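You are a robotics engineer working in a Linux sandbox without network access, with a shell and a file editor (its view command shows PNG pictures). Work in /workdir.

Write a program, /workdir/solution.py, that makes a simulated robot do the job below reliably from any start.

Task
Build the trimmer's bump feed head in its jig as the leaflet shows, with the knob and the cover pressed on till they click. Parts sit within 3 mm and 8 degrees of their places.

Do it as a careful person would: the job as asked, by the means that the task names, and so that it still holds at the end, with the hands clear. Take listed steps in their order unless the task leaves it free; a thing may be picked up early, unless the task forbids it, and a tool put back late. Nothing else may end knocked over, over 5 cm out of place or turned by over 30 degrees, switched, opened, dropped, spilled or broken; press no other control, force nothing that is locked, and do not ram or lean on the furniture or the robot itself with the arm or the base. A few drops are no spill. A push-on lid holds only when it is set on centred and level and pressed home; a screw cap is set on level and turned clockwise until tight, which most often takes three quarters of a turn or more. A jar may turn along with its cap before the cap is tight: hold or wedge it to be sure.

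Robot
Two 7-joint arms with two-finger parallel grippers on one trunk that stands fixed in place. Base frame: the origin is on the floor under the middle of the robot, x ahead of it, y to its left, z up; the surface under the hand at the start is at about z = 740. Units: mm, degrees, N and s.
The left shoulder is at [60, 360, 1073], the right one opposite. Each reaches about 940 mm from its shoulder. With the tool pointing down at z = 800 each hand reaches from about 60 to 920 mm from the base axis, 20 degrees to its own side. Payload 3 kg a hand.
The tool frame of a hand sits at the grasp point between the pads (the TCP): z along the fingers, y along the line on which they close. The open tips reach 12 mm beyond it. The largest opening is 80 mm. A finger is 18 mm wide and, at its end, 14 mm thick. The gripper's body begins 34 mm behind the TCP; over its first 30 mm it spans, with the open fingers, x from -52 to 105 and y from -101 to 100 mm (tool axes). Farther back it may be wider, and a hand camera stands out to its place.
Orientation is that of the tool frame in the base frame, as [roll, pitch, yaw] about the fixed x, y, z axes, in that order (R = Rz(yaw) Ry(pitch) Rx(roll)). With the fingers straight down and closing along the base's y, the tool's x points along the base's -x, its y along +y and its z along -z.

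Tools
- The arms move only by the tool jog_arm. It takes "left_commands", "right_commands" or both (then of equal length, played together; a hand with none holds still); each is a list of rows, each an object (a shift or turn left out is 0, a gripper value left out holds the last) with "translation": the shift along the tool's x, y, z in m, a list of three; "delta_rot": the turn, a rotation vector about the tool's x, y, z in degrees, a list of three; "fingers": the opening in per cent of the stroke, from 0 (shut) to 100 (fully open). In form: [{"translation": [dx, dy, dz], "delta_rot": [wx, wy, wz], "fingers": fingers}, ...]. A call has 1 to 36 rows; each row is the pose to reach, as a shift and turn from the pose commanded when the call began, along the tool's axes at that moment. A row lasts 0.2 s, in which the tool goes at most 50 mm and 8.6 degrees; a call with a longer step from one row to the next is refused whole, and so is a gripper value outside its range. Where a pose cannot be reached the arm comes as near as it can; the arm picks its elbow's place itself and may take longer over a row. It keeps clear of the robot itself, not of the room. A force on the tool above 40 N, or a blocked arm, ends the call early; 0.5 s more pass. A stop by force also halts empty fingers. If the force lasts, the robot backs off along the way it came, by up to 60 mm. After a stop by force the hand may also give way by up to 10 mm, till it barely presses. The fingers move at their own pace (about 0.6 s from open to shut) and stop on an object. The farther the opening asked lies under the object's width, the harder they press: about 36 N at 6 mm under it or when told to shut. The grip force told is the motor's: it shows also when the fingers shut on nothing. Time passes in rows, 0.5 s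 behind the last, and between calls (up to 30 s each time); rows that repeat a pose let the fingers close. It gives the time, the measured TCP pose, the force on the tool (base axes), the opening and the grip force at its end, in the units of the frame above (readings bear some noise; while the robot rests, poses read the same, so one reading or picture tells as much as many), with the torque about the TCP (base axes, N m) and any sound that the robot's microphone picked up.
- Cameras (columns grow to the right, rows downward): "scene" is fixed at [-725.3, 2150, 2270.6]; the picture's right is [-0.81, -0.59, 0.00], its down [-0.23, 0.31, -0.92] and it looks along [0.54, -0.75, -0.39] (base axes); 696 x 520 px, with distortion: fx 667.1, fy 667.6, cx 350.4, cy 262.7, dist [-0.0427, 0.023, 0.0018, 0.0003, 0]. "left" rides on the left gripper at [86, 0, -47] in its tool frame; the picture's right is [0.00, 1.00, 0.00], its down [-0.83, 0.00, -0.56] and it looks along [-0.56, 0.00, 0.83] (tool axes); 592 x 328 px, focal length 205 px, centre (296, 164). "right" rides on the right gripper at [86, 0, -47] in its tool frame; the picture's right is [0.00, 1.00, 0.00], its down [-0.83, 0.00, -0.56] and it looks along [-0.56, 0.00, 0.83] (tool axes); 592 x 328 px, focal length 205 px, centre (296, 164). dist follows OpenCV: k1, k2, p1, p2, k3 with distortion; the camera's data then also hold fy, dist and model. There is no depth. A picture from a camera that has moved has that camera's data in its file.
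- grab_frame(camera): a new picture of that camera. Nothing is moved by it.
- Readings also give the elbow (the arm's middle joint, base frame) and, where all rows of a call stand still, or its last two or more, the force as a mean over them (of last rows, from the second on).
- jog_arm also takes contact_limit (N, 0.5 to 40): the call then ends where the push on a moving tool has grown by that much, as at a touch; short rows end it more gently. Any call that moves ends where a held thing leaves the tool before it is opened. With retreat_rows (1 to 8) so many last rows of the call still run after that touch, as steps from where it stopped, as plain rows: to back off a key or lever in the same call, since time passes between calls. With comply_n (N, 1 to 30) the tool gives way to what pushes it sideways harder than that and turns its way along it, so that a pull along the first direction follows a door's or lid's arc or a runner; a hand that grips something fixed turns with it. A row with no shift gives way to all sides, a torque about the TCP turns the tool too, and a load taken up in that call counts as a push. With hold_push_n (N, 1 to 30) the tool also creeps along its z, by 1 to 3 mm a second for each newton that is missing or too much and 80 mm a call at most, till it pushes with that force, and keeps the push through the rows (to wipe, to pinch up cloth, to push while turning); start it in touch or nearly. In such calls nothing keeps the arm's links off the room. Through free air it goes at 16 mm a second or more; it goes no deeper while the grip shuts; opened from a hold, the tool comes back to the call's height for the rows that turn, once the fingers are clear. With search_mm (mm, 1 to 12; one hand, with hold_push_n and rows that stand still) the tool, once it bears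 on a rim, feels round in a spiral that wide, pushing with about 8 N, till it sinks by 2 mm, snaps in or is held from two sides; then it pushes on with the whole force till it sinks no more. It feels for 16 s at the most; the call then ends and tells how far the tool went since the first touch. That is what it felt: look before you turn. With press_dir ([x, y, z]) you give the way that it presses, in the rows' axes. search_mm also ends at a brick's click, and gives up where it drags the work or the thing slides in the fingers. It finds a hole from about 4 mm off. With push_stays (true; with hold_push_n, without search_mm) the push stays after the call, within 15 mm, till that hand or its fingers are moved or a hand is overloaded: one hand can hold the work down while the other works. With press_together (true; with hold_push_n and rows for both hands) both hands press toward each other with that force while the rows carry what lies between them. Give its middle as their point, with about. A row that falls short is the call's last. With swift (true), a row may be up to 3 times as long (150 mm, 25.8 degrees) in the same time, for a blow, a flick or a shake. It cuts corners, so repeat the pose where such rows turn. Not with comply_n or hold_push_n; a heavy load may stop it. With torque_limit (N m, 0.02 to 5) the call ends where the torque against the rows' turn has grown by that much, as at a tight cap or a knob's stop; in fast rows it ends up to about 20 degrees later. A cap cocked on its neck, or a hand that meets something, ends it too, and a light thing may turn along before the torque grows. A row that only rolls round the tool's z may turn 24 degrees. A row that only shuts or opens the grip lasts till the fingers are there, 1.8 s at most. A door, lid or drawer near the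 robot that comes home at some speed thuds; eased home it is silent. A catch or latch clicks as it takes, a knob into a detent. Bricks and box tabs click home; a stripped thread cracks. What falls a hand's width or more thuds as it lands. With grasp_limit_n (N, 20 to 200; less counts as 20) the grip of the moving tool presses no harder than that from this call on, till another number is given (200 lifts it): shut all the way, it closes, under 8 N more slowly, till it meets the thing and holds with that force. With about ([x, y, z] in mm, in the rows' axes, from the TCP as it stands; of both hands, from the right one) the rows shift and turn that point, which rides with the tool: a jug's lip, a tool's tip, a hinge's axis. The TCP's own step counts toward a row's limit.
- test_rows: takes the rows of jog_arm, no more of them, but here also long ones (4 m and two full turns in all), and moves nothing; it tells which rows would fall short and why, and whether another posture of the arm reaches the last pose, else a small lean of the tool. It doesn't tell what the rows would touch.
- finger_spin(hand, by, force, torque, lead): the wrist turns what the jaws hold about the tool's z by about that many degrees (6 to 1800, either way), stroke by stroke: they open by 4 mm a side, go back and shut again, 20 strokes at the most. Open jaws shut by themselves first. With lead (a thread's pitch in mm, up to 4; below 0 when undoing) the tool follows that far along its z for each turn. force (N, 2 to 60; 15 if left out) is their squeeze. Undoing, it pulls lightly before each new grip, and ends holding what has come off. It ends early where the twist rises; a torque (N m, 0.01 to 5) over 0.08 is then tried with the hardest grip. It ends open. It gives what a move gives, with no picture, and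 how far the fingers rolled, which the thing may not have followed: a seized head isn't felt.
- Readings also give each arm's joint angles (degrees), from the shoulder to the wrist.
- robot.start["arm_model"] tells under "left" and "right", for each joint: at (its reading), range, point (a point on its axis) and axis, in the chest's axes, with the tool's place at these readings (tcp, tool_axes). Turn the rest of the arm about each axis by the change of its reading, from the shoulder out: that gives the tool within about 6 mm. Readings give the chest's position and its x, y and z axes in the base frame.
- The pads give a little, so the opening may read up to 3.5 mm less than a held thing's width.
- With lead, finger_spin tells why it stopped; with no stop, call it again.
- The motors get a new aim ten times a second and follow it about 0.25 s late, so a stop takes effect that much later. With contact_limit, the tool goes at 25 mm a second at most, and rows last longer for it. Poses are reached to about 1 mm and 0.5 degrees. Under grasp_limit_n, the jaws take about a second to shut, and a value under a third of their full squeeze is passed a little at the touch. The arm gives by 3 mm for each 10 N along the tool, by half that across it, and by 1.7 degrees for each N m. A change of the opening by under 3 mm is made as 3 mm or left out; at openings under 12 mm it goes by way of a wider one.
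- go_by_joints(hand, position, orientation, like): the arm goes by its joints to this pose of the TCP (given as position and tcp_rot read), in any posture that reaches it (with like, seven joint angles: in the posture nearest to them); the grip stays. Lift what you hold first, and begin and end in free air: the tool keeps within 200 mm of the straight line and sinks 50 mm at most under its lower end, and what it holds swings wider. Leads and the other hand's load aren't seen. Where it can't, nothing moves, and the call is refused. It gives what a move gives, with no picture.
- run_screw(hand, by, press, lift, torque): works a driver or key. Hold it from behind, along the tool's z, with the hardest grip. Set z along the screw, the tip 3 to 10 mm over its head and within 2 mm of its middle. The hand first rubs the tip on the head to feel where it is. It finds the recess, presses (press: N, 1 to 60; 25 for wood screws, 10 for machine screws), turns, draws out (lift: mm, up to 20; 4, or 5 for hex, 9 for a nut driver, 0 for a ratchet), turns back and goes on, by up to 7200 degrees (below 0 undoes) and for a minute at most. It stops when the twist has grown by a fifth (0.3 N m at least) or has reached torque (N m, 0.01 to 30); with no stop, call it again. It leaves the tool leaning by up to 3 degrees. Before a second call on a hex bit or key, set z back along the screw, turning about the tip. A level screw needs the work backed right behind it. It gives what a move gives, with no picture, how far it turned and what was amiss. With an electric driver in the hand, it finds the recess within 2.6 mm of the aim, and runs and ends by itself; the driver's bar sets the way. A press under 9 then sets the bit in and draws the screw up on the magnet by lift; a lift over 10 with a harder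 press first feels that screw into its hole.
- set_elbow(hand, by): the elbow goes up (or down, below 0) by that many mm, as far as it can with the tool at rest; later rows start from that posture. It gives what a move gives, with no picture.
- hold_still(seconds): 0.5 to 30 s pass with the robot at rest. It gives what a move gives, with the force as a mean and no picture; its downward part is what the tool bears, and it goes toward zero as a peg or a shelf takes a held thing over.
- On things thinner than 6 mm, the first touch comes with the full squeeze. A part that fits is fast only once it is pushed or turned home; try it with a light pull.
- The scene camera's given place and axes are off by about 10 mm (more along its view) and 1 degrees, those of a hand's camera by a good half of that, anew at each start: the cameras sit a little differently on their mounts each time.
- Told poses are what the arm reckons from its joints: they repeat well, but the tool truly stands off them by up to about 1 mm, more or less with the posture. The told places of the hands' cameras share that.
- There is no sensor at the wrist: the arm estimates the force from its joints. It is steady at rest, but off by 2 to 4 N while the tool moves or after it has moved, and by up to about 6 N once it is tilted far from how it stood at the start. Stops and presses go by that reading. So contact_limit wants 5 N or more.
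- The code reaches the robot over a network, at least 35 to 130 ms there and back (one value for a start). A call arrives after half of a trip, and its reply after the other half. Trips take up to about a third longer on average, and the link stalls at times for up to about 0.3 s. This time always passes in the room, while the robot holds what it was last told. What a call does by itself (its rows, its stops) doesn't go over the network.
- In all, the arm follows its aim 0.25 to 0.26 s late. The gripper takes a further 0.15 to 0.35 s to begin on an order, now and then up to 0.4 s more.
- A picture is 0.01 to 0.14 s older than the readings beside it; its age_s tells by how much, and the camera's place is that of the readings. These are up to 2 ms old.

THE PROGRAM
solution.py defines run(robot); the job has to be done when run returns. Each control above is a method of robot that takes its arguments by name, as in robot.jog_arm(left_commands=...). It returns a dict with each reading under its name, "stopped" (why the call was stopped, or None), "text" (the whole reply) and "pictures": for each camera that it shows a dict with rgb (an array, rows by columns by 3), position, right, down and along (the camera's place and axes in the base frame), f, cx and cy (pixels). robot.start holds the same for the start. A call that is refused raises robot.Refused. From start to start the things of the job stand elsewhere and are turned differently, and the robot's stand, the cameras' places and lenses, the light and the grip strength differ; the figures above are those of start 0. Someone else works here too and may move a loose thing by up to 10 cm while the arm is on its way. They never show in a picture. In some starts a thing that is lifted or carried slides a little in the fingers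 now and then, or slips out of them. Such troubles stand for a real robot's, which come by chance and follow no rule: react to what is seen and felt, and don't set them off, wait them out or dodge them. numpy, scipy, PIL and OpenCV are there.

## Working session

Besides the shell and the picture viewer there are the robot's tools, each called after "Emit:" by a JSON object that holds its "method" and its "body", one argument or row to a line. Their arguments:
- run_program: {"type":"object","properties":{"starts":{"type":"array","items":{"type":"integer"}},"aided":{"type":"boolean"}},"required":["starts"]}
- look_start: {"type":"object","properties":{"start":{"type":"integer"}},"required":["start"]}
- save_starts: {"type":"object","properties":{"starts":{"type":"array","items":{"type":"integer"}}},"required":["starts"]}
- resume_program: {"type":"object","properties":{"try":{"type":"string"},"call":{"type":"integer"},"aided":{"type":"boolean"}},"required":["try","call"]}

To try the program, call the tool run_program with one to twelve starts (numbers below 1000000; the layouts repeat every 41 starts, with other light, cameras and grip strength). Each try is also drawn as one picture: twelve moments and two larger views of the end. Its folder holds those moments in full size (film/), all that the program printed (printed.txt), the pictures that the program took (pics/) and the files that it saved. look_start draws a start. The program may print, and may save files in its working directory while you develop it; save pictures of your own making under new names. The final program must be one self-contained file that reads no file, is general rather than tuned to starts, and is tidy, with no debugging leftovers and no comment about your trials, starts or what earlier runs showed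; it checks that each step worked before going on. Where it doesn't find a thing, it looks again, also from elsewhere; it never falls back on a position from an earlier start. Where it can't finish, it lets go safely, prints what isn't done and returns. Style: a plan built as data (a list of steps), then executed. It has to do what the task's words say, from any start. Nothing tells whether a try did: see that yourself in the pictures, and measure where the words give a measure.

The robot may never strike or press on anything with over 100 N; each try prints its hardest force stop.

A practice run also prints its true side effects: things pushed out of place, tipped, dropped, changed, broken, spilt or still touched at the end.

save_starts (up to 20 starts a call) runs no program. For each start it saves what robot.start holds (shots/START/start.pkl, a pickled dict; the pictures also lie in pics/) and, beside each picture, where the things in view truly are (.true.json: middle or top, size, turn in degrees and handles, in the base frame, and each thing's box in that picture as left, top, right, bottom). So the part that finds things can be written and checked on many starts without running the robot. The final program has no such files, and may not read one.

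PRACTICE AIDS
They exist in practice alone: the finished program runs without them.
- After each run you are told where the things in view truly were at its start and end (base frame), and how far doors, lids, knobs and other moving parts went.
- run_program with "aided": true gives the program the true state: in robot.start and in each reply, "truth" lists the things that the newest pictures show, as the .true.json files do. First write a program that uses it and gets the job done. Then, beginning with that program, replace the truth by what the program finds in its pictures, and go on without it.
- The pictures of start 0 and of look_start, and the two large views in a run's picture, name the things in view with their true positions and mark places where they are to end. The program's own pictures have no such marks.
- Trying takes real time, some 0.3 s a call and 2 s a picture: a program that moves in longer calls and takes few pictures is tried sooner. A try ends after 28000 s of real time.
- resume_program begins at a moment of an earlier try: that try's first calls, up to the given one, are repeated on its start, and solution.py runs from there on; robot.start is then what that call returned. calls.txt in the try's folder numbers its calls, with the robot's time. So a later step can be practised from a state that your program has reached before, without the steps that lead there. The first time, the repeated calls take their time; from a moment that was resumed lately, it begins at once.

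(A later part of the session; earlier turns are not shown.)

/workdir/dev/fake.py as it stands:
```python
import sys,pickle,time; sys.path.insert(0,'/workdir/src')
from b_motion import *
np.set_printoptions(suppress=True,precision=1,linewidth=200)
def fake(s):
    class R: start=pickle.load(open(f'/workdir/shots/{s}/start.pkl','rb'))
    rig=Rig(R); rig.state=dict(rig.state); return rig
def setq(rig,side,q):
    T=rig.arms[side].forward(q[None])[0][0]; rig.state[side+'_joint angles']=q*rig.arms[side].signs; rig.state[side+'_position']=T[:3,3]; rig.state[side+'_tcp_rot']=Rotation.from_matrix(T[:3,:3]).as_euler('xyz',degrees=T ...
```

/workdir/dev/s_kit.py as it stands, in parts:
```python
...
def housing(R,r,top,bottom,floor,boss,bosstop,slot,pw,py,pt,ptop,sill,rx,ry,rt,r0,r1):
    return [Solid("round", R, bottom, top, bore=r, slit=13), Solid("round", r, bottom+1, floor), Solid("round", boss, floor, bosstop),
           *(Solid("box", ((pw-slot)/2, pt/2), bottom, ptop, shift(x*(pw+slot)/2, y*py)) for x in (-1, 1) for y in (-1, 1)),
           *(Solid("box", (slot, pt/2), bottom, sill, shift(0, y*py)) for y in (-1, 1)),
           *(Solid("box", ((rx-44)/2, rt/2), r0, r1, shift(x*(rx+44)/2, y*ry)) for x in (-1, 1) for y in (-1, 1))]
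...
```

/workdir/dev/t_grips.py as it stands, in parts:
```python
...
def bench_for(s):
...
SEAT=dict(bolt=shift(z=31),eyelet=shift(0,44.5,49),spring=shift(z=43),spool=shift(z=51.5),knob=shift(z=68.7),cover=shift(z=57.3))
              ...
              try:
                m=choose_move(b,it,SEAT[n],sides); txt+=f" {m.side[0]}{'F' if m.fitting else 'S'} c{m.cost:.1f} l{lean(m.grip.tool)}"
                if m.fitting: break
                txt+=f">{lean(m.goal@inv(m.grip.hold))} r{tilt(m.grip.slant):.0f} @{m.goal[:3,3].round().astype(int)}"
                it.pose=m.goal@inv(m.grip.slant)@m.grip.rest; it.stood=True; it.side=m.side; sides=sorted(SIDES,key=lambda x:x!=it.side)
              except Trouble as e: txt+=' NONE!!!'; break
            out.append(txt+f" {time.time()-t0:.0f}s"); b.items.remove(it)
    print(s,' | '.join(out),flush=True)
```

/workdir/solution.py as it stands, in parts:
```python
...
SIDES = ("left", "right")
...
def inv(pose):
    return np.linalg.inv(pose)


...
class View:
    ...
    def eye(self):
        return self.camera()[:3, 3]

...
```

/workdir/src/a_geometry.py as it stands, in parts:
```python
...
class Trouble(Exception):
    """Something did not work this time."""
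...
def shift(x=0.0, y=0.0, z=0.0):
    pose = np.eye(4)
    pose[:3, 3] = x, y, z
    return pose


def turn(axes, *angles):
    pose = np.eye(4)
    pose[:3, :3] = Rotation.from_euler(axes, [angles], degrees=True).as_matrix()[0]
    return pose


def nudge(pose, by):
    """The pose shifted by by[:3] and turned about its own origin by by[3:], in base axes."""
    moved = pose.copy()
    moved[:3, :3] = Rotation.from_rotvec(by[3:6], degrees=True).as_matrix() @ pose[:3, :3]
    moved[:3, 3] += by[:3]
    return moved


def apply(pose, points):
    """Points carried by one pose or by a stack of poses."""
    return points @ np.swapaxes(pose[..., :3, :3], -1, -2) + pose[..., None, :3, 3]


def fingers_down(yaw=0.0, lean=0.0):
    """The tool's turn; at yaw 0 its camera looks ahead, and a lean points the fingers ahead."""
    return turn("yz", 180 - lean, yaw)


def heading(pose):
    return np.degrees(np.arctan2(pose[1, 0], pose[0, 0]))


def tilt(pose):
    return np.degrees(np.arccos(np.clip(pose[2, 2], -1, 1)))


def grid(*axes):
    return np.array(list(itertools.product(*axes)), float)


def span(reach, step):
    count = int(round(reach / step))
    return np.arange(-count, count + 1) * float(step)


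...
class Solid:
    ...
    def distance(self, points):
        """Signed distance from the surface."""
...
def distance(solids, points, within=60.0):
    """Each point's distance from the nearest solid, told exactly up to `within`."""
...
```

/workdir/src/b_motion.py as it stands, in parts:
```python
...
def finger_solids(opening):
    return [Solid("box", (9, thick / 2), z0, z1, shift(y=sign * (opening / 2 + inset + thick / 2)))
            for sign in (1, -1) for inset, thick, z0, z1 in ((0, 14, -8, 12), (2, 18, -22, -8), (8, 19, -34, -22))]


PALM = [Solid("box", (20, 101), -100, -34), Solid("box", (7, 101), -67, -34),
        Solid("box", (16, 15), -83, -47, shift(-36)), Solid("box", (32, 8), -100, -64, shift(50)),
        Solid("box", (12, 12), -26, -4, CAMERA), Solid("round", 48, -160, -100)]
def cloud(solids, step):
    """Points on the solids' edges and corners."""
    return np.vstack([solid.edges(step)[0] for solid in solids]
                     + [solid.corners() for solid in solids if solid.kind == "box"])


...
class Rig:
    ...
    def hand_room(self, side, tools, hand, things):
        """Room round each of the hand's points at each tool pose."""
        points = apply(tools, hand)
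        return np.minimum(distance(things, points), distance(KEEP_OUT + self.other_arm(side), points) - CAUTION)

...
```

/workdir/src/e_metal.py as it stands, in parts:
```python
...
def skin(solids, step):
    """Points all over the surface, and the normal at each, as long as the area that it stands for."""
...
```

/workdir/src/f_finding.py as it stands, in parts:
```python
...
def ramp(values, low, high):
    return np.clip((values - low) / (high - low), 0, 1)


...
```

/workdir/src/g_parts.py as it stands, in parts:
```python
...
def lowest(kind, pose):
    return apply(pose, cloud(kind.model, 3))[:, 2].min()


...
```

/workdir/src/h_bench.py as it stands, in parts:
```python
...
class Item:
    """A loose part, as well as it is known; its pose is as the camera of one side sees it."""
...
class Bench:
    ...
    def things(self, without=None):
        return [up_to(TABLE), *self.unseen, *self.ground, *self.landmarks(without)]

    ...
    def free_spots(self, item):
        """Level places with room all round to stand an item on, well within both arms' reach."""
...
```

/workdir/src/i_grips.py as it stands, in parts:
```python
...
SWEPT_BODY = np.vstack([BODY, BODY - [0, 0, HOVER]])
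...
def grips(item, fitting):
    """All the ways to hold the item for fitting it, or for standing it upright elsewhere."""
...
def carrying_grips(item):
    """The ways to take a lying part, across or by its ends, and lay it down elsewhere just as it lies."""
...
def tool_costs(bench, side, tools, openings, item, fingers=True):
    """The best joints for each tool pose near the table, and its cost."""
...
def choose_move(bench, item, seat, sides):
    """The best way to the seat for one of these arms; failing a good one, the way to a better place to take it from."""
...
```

```bash
cd /workdir/dev; cat > t_why.py <<'E'
from t_grips import *
for arg in sys.argv[1:]:
 s,n=arg.split(':'); s=int(s)
 b=bench_for(s)
 for it in [i for i in b.items if i.kind.name==n]:
  try: choose_move(b,it,SEAT[n],SIDES); continue
  except Trouble: pass
  print(s,n,'kit',b.kit[:3,3],round(heading(b.kit)),'part in kit',(inv(b.kit)@it.pose)[:3,3],'in leaflet',(inv(b.leaflet)@it.pose)[:3,3], 'axis',(inv(b.kit)@it.pose)[:3,2],'x',(inv(b.kit)@it.pose)[:3,0])
  print('     near:',[(o.kind.name,(inv(b.kit)@o.pose)[:3,3].round().tolist()) for o in b.items if o is not it and np.linalg.norm((o.pose-it.pose)[:3,3])<130])
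  for name,ch in (('fit',grips(it,True)),('stand',grips(it,False)),('carry',carrying_grips(it) if tilt(it.pose)>45 else [])):
    if not ch: continue
    tools=np.array([g.tool for g in ch]); things=b.things(it); out=[]
    for side in SIDES:
        room=b.rig.hand_room(side,tools,SWEPT_BODY,things).min(1)
        c=tool_costs(b,side,tools,np.array([g.opening for g in ch]),it)[1]; c0=tool_costs(b,side,tools,np.array([g.opening for g in ch]),it,False)[1]
        out+=[side,'body ok',(room>3.5).sum(),'best room',room.max().round(1),'arm ok',np.isfinite(c0).sum(),'fingers ok',np.isfinite(c).sum()]
    print('   ',name,len(ch),*out)
E
python3 t_why.py 8:bolt 10:eyelet 11:eyelet 21:eyelet 22:eyelet 28:eyelet 30:eyelet 32:eyelet 34:eyelet 36:eyelet 38:eyelet
```

```text
8 bolt kit [645. -70. 740.] 0 part in kit [-63. -89.  20.] in leaflet [-226.5 -110.    20. ] axis [-0.8  0.6  0.1] x [-0.6 -0.8  0. ]
     near: [('eyelet', [-74.0, 18.0, 23.0]), ('cover', [-72.0, -177.0, 20.0])]
    stand 111 left body ok 0 best room -0.6 arm ok 0 fingers ok 0 right body ok 0 best room -0.6 arm ok 0 fingers ok 0
    carry 44 left body ok 9 best room 30.4 arm ok 9 fingers ok 0 right body ok 9 best room 30.4 arm ok 9 fingers ok 0
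10 eyelet kit [745. -70. 740.] 0 part in kit [-102.  113.    4.] in leaflet [-260.7  124.2    4. ] axis [-0.8 -0.6  0. ] x [ 0.6 -0.8  0. ]
     near: [('eyelet', [8.0, 121.0, 23.0]), ('knob', [-112.0, 46.0, 13.0])]
    stand 180 left body ok 17 best room 7.4 arm ok 17 fingers ok 0 right body ok 17 best room 7.4 arm ok 17 fingers ok 0
    carry 44 left body ok 15 best room 28.4 arm ok 15 fingers ok 0 right body ok 15 best room 28.4 arm ok 14 fingers ok 0
11 eyelet kit [695. -70. 740.] 0 part in kit [146. 162.   4.] in leaflet [-12.  144.9   4. ] axis [-0. -1.  0.] x [ 1. -0.  0.]
     near: [('spool', [55.0, 180.0, 32.0])]
    stand 180 left body ok 0 best room -1.1 arm ok 0 fingers ok 0 right body ok 0 best room -1.1 arm ok 0 fingers ok 0
    carry 44 left body ok 0 best room -1.1 arm ok 0 fingers ok 0 right body ok 0 best room -1.1 arm ok 0 fingers ok 0
21 eyelet kit [745.  30. 740.] 0 part in kit [-91. -75.   9.] in leaflet [-267.5  -93.     9. ] axis [0. 0. 1.] x [0.8 0.6 0. ]
     near: [('bolt', [-36.0, -117.0, 34.0]), ('eyelet', [-74.0, 36.0, 23.0]), ('knob', [-62.0, -186.0, 27.0])]
    fit 26 left body ok 17 best room 10.8 arm ok 17 fingers ok 0 right body ok 17 best room 10.8 arm ok 11 fingers ok 0
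    stand 40 left body ok 0 best room 2.8 arm ok 0 fingers ok 0 right body ok 0 best room 2.8 arm ok 0 fingers ok 0
22 eyelet kit [695.  30. 740.] 0 part in kit [130. 114.   9.] in leaflet [-40. 104.   9.] axis [0. 0. 1.] x [ 0.8 -0.6  0. ]
     near: [('eyelet', [113.0, 223.0, 23.0]), ('knob', [78.0, 137.0, 27.0])]
    fit 26 left body ok 3 best room 4.9 arm ok 3 fingers ok 0 right body ok 3 best room 4.9 arm ok 0 fingers ok 0
    stand 40 left body ok 0 best room -1.2 arm ok 0 fingers ok 0 right body ok 0 best room -1.2 arm ok 0 fingers ok 0
28 eyelet kit [645. -70. 740.] 0 part in kit [-10. 250.   9.] in leaflet [-158.9  250.1    9. ] axis [0. 0. 1.] x [ 0.9 -0.4  0. ]
     near: [('eyelet', [-126.0, 242.0, 9.0]), ('spool', [55.0, 180.0, 32.0])]
    fit 26 left body ok 21 best room 37.7 arm ok 21 fingers ok 0 right body ok 21 best room 37.7 arm ok 14 fingers ok 0
    stand 40 left body ok 21 best room 30.9 arm ok 20 fingers ok 0 right body ok 21 best room 30.9 arm ok 10 fingers ok 0
30 eyelet kit [ 695. -120.  740.] 0 part in kit [127. 255.   9.] in leaflet [-41.8 266.1   9. ] axis [-0.6 -0.8  0. ] x [-0. -0. -1.]
     near: [('spring', [81.0, 274.0, 12.0])]
    stand 192 left body ok 12 best room 8.5 arm ok 0 fingers ok 0 right body ok 12 best room 8.5 arm ok 0 fingers ok 0
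    carry 44 left body ok 10 best room 27.5 arm ok 7 fingers ok 0 right body ok 10 best room 27.5 arm ok 0 fingers ok 0
32 eyelet kit [695. -20. 740.] 0 part in kit [-96. -51.   4.] in leaflet [-266.  -61.    4.] axis [0.7 0.7 0. ] x [-0.7  0.7  0. ]
     near: [('spring', [-93.0, 1.0, 13.0]), ('knob', [-112.0, -108.0, 13.0])]
    stand 180 left body ok 16 best room 14.9 arm ok 16 fingers ok 0 right body ok 16 best room 14.9 arm ok 15 fingers ok 0
    carry 44 left body ok 7 best room 17.8 arm ok 7 fingers ok 0 right body ok 7 best room 17.8 arm ok 4 fingers ok 0
34 eyelet kit [655. -30. 740.] 180 part in kit [146. 229.   4.] in leaflet [-12.5 214.    4. ] axis [0. 1. 0.] x [-1.  0.  0.]
     near: [('eyelet', [144.0, 201.0, 4.0]), ('spool', [55.0, 180.0, 32.0])]
    stand 180 left body ok 20 best room 11.2 arm ok 0 fingers ok 0 right body ok 20 best room 11.2 arm ok 7 fingers ok 0
    carry 44 left body ok 3 best room 9.4 arm ok 0 fingers ok 0 right body ok 3 best room 9.4 arm ok 1 fingers ok 0
34 eyelet kit [655. -30. 740.] 180 part in kit [144. 201.   4.] in leaflet [-14.5 186.    4. ] axis [1.  0.2 0. ] x [-0.2  1.   0. ]
     near: [('eyelet', [146.0, 229.0, 4.0]), ('spool', [55.0, 180.0, 32.0])]
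    stand 180 left body ok 0 best room -5.9 arm ok 0 fingers ok 0 right body ok 0 best room -5.9 arm ok 0 fingers ok 0
    carry 44 left body ok 0 best room -0.6 arm ok 0 fingers ok 0 right body ok 0 best room -0.6 arm ok 0 fingers ok 0
36 eyelet kit [695. -20. 740.] 0 part in kit [-87. 147.   9.] in leaflet [-257.  137.    9.] axis [0. 0. 1.] x [ 0.3 -1.   0. ]
     near: [('bolt', [-94.0, 242.0, 16.0]), ('eyelet', [-2.0, 119.0, 23.0])]
    fit 26 left body ok 21 best room 24.4 arm ok 21 fingers ok 0 right body ok 21 best room 24.4 arm ok 21 fingers ok 0
    stand 40 left body ok 23 best room 27.0 arm ok 23 fingers ok 0 right body ok 23 best room 27.0 arm ok 22 fingers ok 0
38 eyelet kit [645. -70. 740.] 0 part in kit [132. 206.   9.] in leaflet [-74.4 185.3   9. ] axis [0. 0. 1.] x [-0.5 -0.9  0. ]
     near: []
    fit 26 left body ok 11 best room 14.6 arm ok 11 fingers ok 0 right body ok 11 best room 14.6 arm ok 0 fingers ok 0
    stand 40 left body ok 18 best room 33.0 arm ok 16 fingers ok 0 right body ok 18 best room 33.0 arm ok 0 fingers ok 0
```

```bash
cd /workdir/src; cat > i_grips.py <<'E'
from h_bench import *  # DEV


# ---------------------------------------------------------------- choosing grips

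HOVER = 45.0
BODY = cloud(PALM, 13)
SWEPT_BODY = np.vstack([BODY, BODY - [0, 0, HOVER]])
UP = np.array([0, 0, 1.0])


@dataclass
class Grip:
    hold: np.ndarray  # the part's pose in the tool frame
    tool: np.ndarray  # the tool's pose as it takes the part
    widths: tuple  # the least and the most that the part measures between the pads
    opening: float
    cost: float
    slant: np.ndarray  # the part's turn as it is let go,
    rest: np.ndarray  # and once it has settled


@dataclass
class Move:
    """Taking a part with one grip, and bringing it to its seat or to a better place to take it from."""

    cost: float
    side: str = None
    grip: Grip = None
    goal: np.ndarray = None
    joints: tuple = ()
    fitting: bool = False


def pad_place(faces, axes, floors):
    """Where a tool with these axes has most of the faces under its pads, its tips over the floors, and how much."""
    middle, along = np.array([0, 0, np.mean(faces.heights)]), span(10, 1)
    depth = np.full(len(along), -3.0)
    for up, level in floors:
        rise, _, sink = up @ axes
        depth = np.minimum(depth, (up @ middle + along * rise - 9 * abs(rise) - level) / -sink - 12)
    origins = middle + along[:, None] * axes[:, 0] + depth[:, None] * axes[:, 2]
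    face = grid(np.linspace(-faces.half, faces.half, 5), np.linspace(*faces.heights, 14))
    face = face @ np.array([np.cross(axes[:, 1], UP), UP])
    x, _, z = np.moveaxis((face - origins[:, None]) @ axes, -1, 0)
    covered = ramp(np.minimum(9.5 - np.abs(x), np.minimum(12.5 - z, z + 6.5)), 0, 2).mean(1) * np.ptp(faces.heights)
    best = np.argmax(covered - 0.04 * np.abs(along))
    return origins[best], covered[best]


def grips(item, fitting):
    """All the ways to hold the item for fitting it, or for standing it upright elsewhere."""
    kind, found, bottom = item.kind, [], lowest(item.kind, item.pose)
    lying = 45 < tilt(item.pose) < 135
    for flip, faces in itertools.product(kind.flips, kind.faces[:1] if fitting else kind.faces):
        pose = item.pose @ flip
        if tilt(pose) > (45 if fitting else 135):
            continue
        for yaw, lean, share in grid(np.r_[faces.yaws, np.add(faces.yaws, 180)] - 90,
                                     span(30, 5) if fitting else span(70, 2.5 if lying else 10),
                                     (0, 0.5, 0.75, 1) if lying else (0,)):
            tool = fingers_down(yaw, lean)
            way = pose[2, :3] @ tool[:3, :3]
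            if way[2] > -0.5 or abs(way[1]) > (0.2 if lying else 0.5):
                continue
            slant = nudge(np.eye(4), np.r_[0, 0, 0, tool[:3, 1] * np.sign(lean) * share * faces.slant])
            foot = lowest(kind, slant)
            goal_floor = (slant[2, :3], kind.tips if fitting or kind.paint else foot + 2.5)
            tool[:3, 3], covered = pad_place(faces, tool[:3, :3], [(pose[2, :3], bottom + 1.4 - pose[2, 3]), goal_floor])
            headroom = np.inf if fitting else apply(slant @ tool, BODY)[:, 2].min() - foot
            if covered > 2.5 and headroom > -8:
                cost = 10 / covered + 2.5 * share ** 2 + (lean / (15 if fitting else 45)) ** 2 + 3 * ramp(headroom, 10, 2)
                found.append(Grip(inv(tool), pose @ tool, (faces.width,) * 2, faces.width + (14 if kind.paint else 10),
                                  cost, slant, np.eye(4)))
    return found


def tight_grips(item):
    """Any way to get hold of a small part where there is little room, to put it down elsewhere just as it is."""
    kind, found, middle = item.kind, [], item.pose[:3, 3]
    lie, points = shift(*-middle) @ item.pose, apply(item.pose, kind.skin[0])
    bottom, top = points[:, 2].min(), points[:, 2].max()
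    thickest = (item.pose @ [0, 0, np.mean(kind.faces[0].heights), 1])[:3]
    square = heading(item.pose @ turn("y", 90 * (tilt(item.pose) > 45)))
    for yaw, lean, roll in grid(range(0, 360, 15), range(-50, 31, 10), (-10, 0, 10)):
        tool = fingers_down(square + yaw, -lean) @ turn("x", roll)
        along, across, down = tool[:3, :3].T
        for aside, tips in itertools.product((-6, 0, 6), (bottom + 1.4, top - 4.5)):
            tip = thickest + aside * along
            spread = (points - tip)[np.abs((points - tip) @ along) < 11] @ across
            tip = tip + (spread.max() + spread.min()) / 2 * across
            tip[2] = tips + 9 * abs(along[2]) + (np.ptp(spread) / 2 + 12) * abs(across[2])
            if tip[2] - 9 * abs(along[2]) < top - 3.4:
                pose = shift(*(tip - 12 * down)) @ tool
                cost = (1 + (abs((yaw + 45) % 90 - 45) / 20) ** 2 + (lean / 30) ** 2 + abs(roll) / 5 + abs(aside) / 4
                        + 2 * (tips > bottom + 2))
                found.append(Grip(inv(pose) @ item.pose, pose, (7, np.ptp(spread)), np.ceil(np.ptp(spread)) + 6,
                                  cost, lie, lie))
    return found


def tool_costs(bench, side, tools, openings, item):
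    """The best joints for each tool pose near the table, and its cost; without openings the fingers don't count."""
    things = bench.things(item)
    _, first, back = np.unique(np.c_[tools.reshape(-1, 16) * ([20, 20, 20, 1] * 4), openings].round(), True, True, axis=0)
    tools, openings = tools[first], openings[first]
    joints, costs = np.zeros((len(tools), 7)), np.zeros(len(tools))
    for opening in set(openings) - {0}:
        tips = cloud(finger_solids(opening), 6)
        points = apply(tools[openings == opening], np.vstack([tips, tips - [0, 0, 20]]))
        room = distance(things, points + 3 * UP).min(1)
        costs[openings == opening] = np.where((distance(things, points).min(1) < 0.2) | (room < 1.8), np.inf,
                                              4 * np.exp((1.8 - np.maximum(room, 0)) / 1.5))
    free = np.isfinite(costs)
    joints[free], more = bench.rig.postures(side, tools[free], SWEPT_BODY, things, 3.5)
    costs[free] += more
    return joints[back.ravel()], costs[back.ravel()]


def seat_goals(bench, side, item, seat):
    goals = [bench.housing[side] @ seat @ turn("z", yaw) for yaw in range(0, 360, item.kind.period or 20)]
    return np.array(goals), np.zeros(len(goals))


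def spot_goals(bench, side, item, rest):
    """Places on the floor for the item to rest in this way, and the cost of taking it up again from each."""
    goals = np.array([shift(*spot) @ turn("z", yaw) for spot in bench.free_spots(item) for yaw in range(0, 360, 30)])
    if not len(goals):
        raise Trouble(f"there is no free place for the {item.kind.name}")
    resting = Item(item.kind, shift(z=-lowest(item.kind, rest)) @ rest, 1)
    choices = [grip for grip in grips(resting, tilt(rest) < 45) if apply(grip.tool, BODY)[:, 2].min() > 5]
    choices = sorted(choices, key=lambda grip: grip.cost)[:8]
    _, costs = tool_costs(bench, side, (goals[:, None] @ np.array([grip.tool for grip in choices])).reshape(-1, 4, 4),
                          np.tile([grip.opening for grip in choices], len(goals)), item)
    return goals, np.minimum(costs.reshape(len(goals), -1).min(1) / 3, 6) + np.linspace(0, 1, len(goals))


def best_move(bench, side, item, choices, seat):
    """The best of these grips for bringing the item to its seat or, without one, to a free place."""
    best, fitting = Move(np.inf), seat is not None
    joints, costs = tool_costs(bench, side, np.array([grip.tool for grip in choices]),
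                               np.array([grip.opening for grip in choices]), item)
    costs += [grip.cost for grip in choices]
    order = np.argsort(costs)[:min(np.isfinite(costs).sum(), 400 if fitting else 60)]
    if not len(order):
        return best
    goals, tolls = seat_goals(bench, side, item, seat) if fitting else spot_goals(bench, side, item, choices[0].rest)
    for k in order:
        if costs[k] + 1 > best.cost:
            break
        grip = choices[k]
        poses = goals if fitting else goals @ shift(z=-lowest(item.kind, grip.slant)) @ grip.slant
        postures, ends = tool_costs(bench, side, poses @ inv(grip.hold),
                                    np.full(len(goals), 0 if fitting else grip.opening), item)
        end = np.argmin(ends + tolls)
        if costs[k] + ends[end] + tolls[end] < best.cost:
            best = Move(costs[k] + ends[end] + tolls[end], side, grip, poses[end], (joints[k], postures[end]), fitting)
    return best


def choose_move(bench, item, seat, sides):
    """The best way to the seat for one of these arms; failing a good one, the way to a better place."""
    upright = not 45 < tilt(item.pose) < 135
    ways = [(lambda: grips(item, True), seat, 0)] if seat is not None else []
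    ways += [(lambda: grips(item, False), None, 4 + 20 * (item.stood and upright))]
    ways += [(lambda: tight_grips(item), None, 11 + 20 * item.stood)] if item.kind.skin else []
    best = Move(np.inf)
    for make_grips, goal, toll in ways:
        choices = make_grips() if best.cost > toll + 6 else []
        for side in sides:
            if choices and best.cost > toll + 7:
                move = best_move(bench, side, item, choices, goal)
                move.cost += toll + 2.5 * (side != item.side)
                print('   move', side, toll, round(move.cost, 1))  # DEV
                best = min(best, move, key=lambda move: move.cost)
    return best
E
cd ../dev; python3 - <<'E'
s=open('t_grips.py').read()
s=s.replace('''m=choose_move(b,it,SEAT[n],sides); txt''','''m=choose_move(b,it,SEAT[n],sides)
                if not m.side: raise Trouble
                txt''')
s=s.replace('''txt+=f">{lean(m.goal''','''txt+=f"{'' if m.grip.rest is not m.grip.slant else ' TIGHT%.1f'%m.grip.cost}>{lean(m.goal''')
s=s.replace('''out.append(txt+f" {time.time()-t0:.0f}s")''','''out.append(txt+f" {time.time()-t0:.0f}s") if 'S' in txt or 'NONE' in txt or m.cost>6 else 0''')
open('t_grips.py','w').write(s)
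E
(OMP_NUM_THREADS=1 python3 t_grips.py $(seq 0 20) > /tmp/g1.txt 2>&1 &  OMP_NUM_THREADS=1 python3 t_grips.py $(seq 21 40) > /tmp/g2.txt 2>&1; wait); cat /tmp/g1.txt /tmp/g2.txt
```

```text
0 spring lS c9.7 l47>-28 r15 @[ 475 -120  756] lF c0.9 l0 1s
1 bolt lS c8.1 l-26>57 r0 @[525  70 756] lF c1.9 l0 1s
2 spring lS c13.0 l40>-30 r20 @[565   0 756] lF c1.0 l0 1s
3 eyelet lS c5.5 l0>0 r0 @[ 465 -170  749] lF c1.6 l0 1s
4 eyelet rS c6.2 l10>10 r0 @[555  70 763] rF c1.7 l0 1s
5 eyelet rS c13.3 l50>-29 r11 @[425 -90 750] rF c1.7 l0 2s | spring lS c12.8 l-20>50 r20 @[445 150 756] lF c0.9 l0 2s
6 eyelet lS c7.5 l10>10 r0 @[535  10 749] lF c1.6 l0 1s
7 
8 bolt rS c14.9 l0 TIGHT3.0>0 r83 @[425 -30 746] rS c8.8 l48>-35 r0 @[425 -30 756] rF c2.1 l0 5s | eyelet lS c10.9 l-25>47 r18 @[445  10 751] lF c1.6 l0 1s
9 
10 bolt rS c9.3 l-26>57 r0 @[ 525 -130  756] rF c2.3 l0 1s | eyelet lS c14.8 l10 TIGHT1.7>10 r90 @[525  90 744] lS c11.3 l50>-29 r11 @[525  90 750] lF c1.7 l0 4s
11 eyelet lS c20.6 l-10 TIGHT3.2>-10 r90 @[495 -90 744] lS c11.5 l50>-29 r11 @[495 -90 750] lF c1.6 l0 5s | spring lS c8.8 l48>-28 r15 @[495 -90 756] lF c0.9 l0 1s
12 
13 eyelet lS c13.2 l50>-29 r11 @[565   0 750] lF c2.9 l-5 2s | eyelet lS c11.7 l50>-29 r11 @[565   0 750] lF c2.9 l-5 1s
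14 eyelet lF c7.8 l-25 0s
15 eyelet rF c6.6 l25 0s | spring lS c16.1 l40>-30 r20 @[525 -80 756] lF c1.0 l0 1s
16 
17 eyelet rS c12.9 l-28>47 r15 @[515   0 750] rF c1.7 l0 1s
18 eyelet rS c17.1 l37>-28 r24 @[525 140 752] rF c1.9 l0 2s | eyelet lS c11.8 l50>-29 r11 @[ 525 -100  750] lF c1.6 l0 1s
19 bolt lF c6.0 l-25 0s | eyelet rS c14.3 l-10 TIGHT1.1>-10 r90 @[575 -30 744] rS c11.5 l50>-29 r11 @[575 -30 750] rF c2.6 l5 5s | eyelet lS c14.7 l-10 TIGHT1.7>-10 r90 @[575 -30 744] lS c11.5 l50>-29 r11 @[575 -30 750] lF c3.9 l10 4s
20 eyelet rS c16.2 l0 TIGHT1.0>0 r90 @[ 605 -120  758] rS c13.2 l47>-28 r15 @[ 605 -120  764] rF c2.2 l0 6s
21 eyelet rS c15.6 l-10 TIGHT3.1>-10 r0 @[565 -10 749] rF c2.4 l10 3s | spring lS c15.5 l20 TIGHT2.0>20 r90 @[565 -10 752] lS c8.4 l48>-28 r15 @[565 -10 756] lF c0.9 l0 3s
22 eyelet lS c18.8 l-10 TIGHT6.9>-10 r0 @[515  50 749] lF c1.6 l0 4s
23 
24 
25 bolt rS c15.5 l30 TIGHT2.0>30 r83 @[495  50 746] rS c8.6 l-26>57 r0 @[495  50 756] rF c2.0 l0 3s
26 
27 eyelet lS c11.7 l50>-29 r11 @[475 -70 750] lF c1.6 l0 1s
28 eyelet lS c15.2 l20 TIGHT3.4>20 r0 @[485  10 749] lF c1.6 l0 3s
29 eyelet lF c8.6 l25 0s
30 eyelet lS c15.8 l20 TIGHT2.0>20 r90 @[495 -60 749] lS c9.0 l45>-27 r18 @[495 -60 751] lF c1.6 l0 4s | spring lS c8.8 l47>-28 r15 @[495 -60 756] lF c1.1 l-5 2s
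31 eyelet lS c14.1 l0 TIGHT1.0>0 r90 @[505  50 744] lS c12.3 l50>-29 r11 @[505  50 750] lF c1.6 l0 4s
32 eyelet lF c9.2 l25 0s | eyelet rS c19.0 l10 TIGHT4.9>10 r90 @[495  80 744] rS c12.2 l-28>47 r15 @[495  80 750] rF c1.7 l0 6s
33 eyelet lS c14.6 l0 TIGHT1.6>0 r90 @[565  50 744] lS c11.4 l50>-29 r11 @[565  50 750] lF c1.7 l0 4s
34 eyelet rS c21.7 l30 TIGHT5.5>30 r90 @[ 775 -170  744] rS c14.8 l48>-28 r15 @[ 775 -170  750] rF c2.0 l0 5s | eyelet rS c19.2 l-10 TIGHT3.7>-10 r90 @[ 775 -170  744] rS c15.4 l-28>47 r15 @[ 775 -170  750] rF c2.0 l0 6s
35 eyelet lS c11.7 l50>-29 r11 @[515   0 750] lF c1.6 l0 1s
36 eyelet lS c15.0 l20 TIGHT3.4>20 r0 @[515  20 749] lF c1.6 l0 2s | spring rS c10.6 l-25>50 r15 @[515   0 756] rF c1.0 l0 1s
37 eyelet lS c8.8 l-10>-10 r0 @[475  50 749] lF c1.6 l0 1s
38 eyelet lS c15.6 l10 TIGHT3.1>10 r0 @[485  10 749] lF c1.6 l0 2s
39 eyelet lS c11.6 l-20>46 r24 @[ 475 -160  752] lF c1.6 l0 2s
40 eyelet lS c13.3 l-28>47 r15 @[515 -20 750] lF c1.6 l0 2s
```

```bash
cd /workdir; grep -rh "heard" runs/*/printed.txt | cut -c1-400 | sort | uniq -c | sort -rn | head -5; grep -rhi "snap" runs/*/printed.txt | cut -c1-600 | head -5; ls runs | tail -5; ls runs/018_start161 2>/dev/null | head; cat dev/collect.py | head -30; cat dev/t_first.py
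```

```text
      1    >> ['heard: snap', "stopped in row 25 (left hand): the force on the tool changed by as much as was asked; the commanded pose now lies on the row's line, as far along as the tool got"]
   >> ['heard: snap', "stopped in row 25 (left hand): the force on the tool changed by as much as was asked; the commanded pose now lies on the row's line, as far along as the tool got"]
018_start151
018_start153
018_start156
018_start157
018_start161
calls.txt
data.pkl
film
film.png
pics
printed.txt
solution.py
from c_vision import *  # DEV
import pickle, time

def viewpoints(rig, side, target, reach, count, things, leans=(-30, -15, 0, 15, 30)):
    options = grid(np.arange(0, 360, 30), leans, (1.0, 1.25, 1.6))
    tools = np.array([shift(*target) @ fingers_down(yaw, lean) @ shift(*-apply(CAMERA, np.array([[0, -0.08, 1]]) * reach * far)[0])
                      for yaw, lean, far in options])
    joints, cost = rig.postures(side, tools, hand_spheres(80), things, FREE_AIR + 4)
    eyes = (tools @ CAMERA)[:, :3, 3]
    rays = unit(eyes - target)
    cost += 7 * (options[:, 2] - 1) + 6 * np.maximum(0.72 - rays[:, 2], 0)
    cost[distance(things, target + rays[:, None] * np.linspace(45, reach, 12)[:, None]).min(1) < 3] += 6
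    now, chosen = rig.joints(side), []
    for _ in range(count):
        best = np.argmin(cost + np.abs(joints - now).max(1) / 120)
        if np.isinf(cost[best]):
            break
        now = joints[best]
        chosen.append(now)
        cost += 5 * np.exp((rays @ rays[best] - 1) / 0.2)
        cost[best] = np.inf
    return chosen

def run(robot):
    rig = Rig(robot); log = []; truth = {}
    def note(reply):
        for t in reply.get('truth') or []:
            key = t['name']
            if 'eyelet' in key:
                old = [k for k in truth if 'eyelet' in k]
from c_vision import *  # DEV
def run(robot):
    np.set_printoptions(suppress=True,precision=0,linewidth=200)
    rig=Rig(robot); unknown=[Solid('box',(2000,2000),0,1010)]
    for side in SIDES:
        rig.jog(side, shift(z=max(1075 - rig.tool(side)[2, 3], 0)) @ rig.tool(side))
    for side,p in (('left',(500,430,1130)),('right',(620,-340,1110))):
        q,c=rig.postures(side,(shift(*p)@fingers_down())[None],hand_spheres(80),unknown)
        print(side,rig.joints(side))
        for joints in rig.route(side,q[0],hand_spheres(80),unknown):
            tool = rig.arms[side].forward(joints[None])[0][0]
            r=rig.call("go_by_joints", hand=side, position=tool[:3, 3].tolist(), like=joints.tolist(),
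                      orientation=Rotation.from_matrix(tool[:3, :3]).as_euler("xyz", degrees=True).tolist())
            print(joints, rig.joints(side), rig.arms[side].forward(joints[None])[1][0,3], r[side+'_elbow'])
            if np.abs(joints-rig.joints(side)).max()>25: print(r['text'][-300:]); break
```

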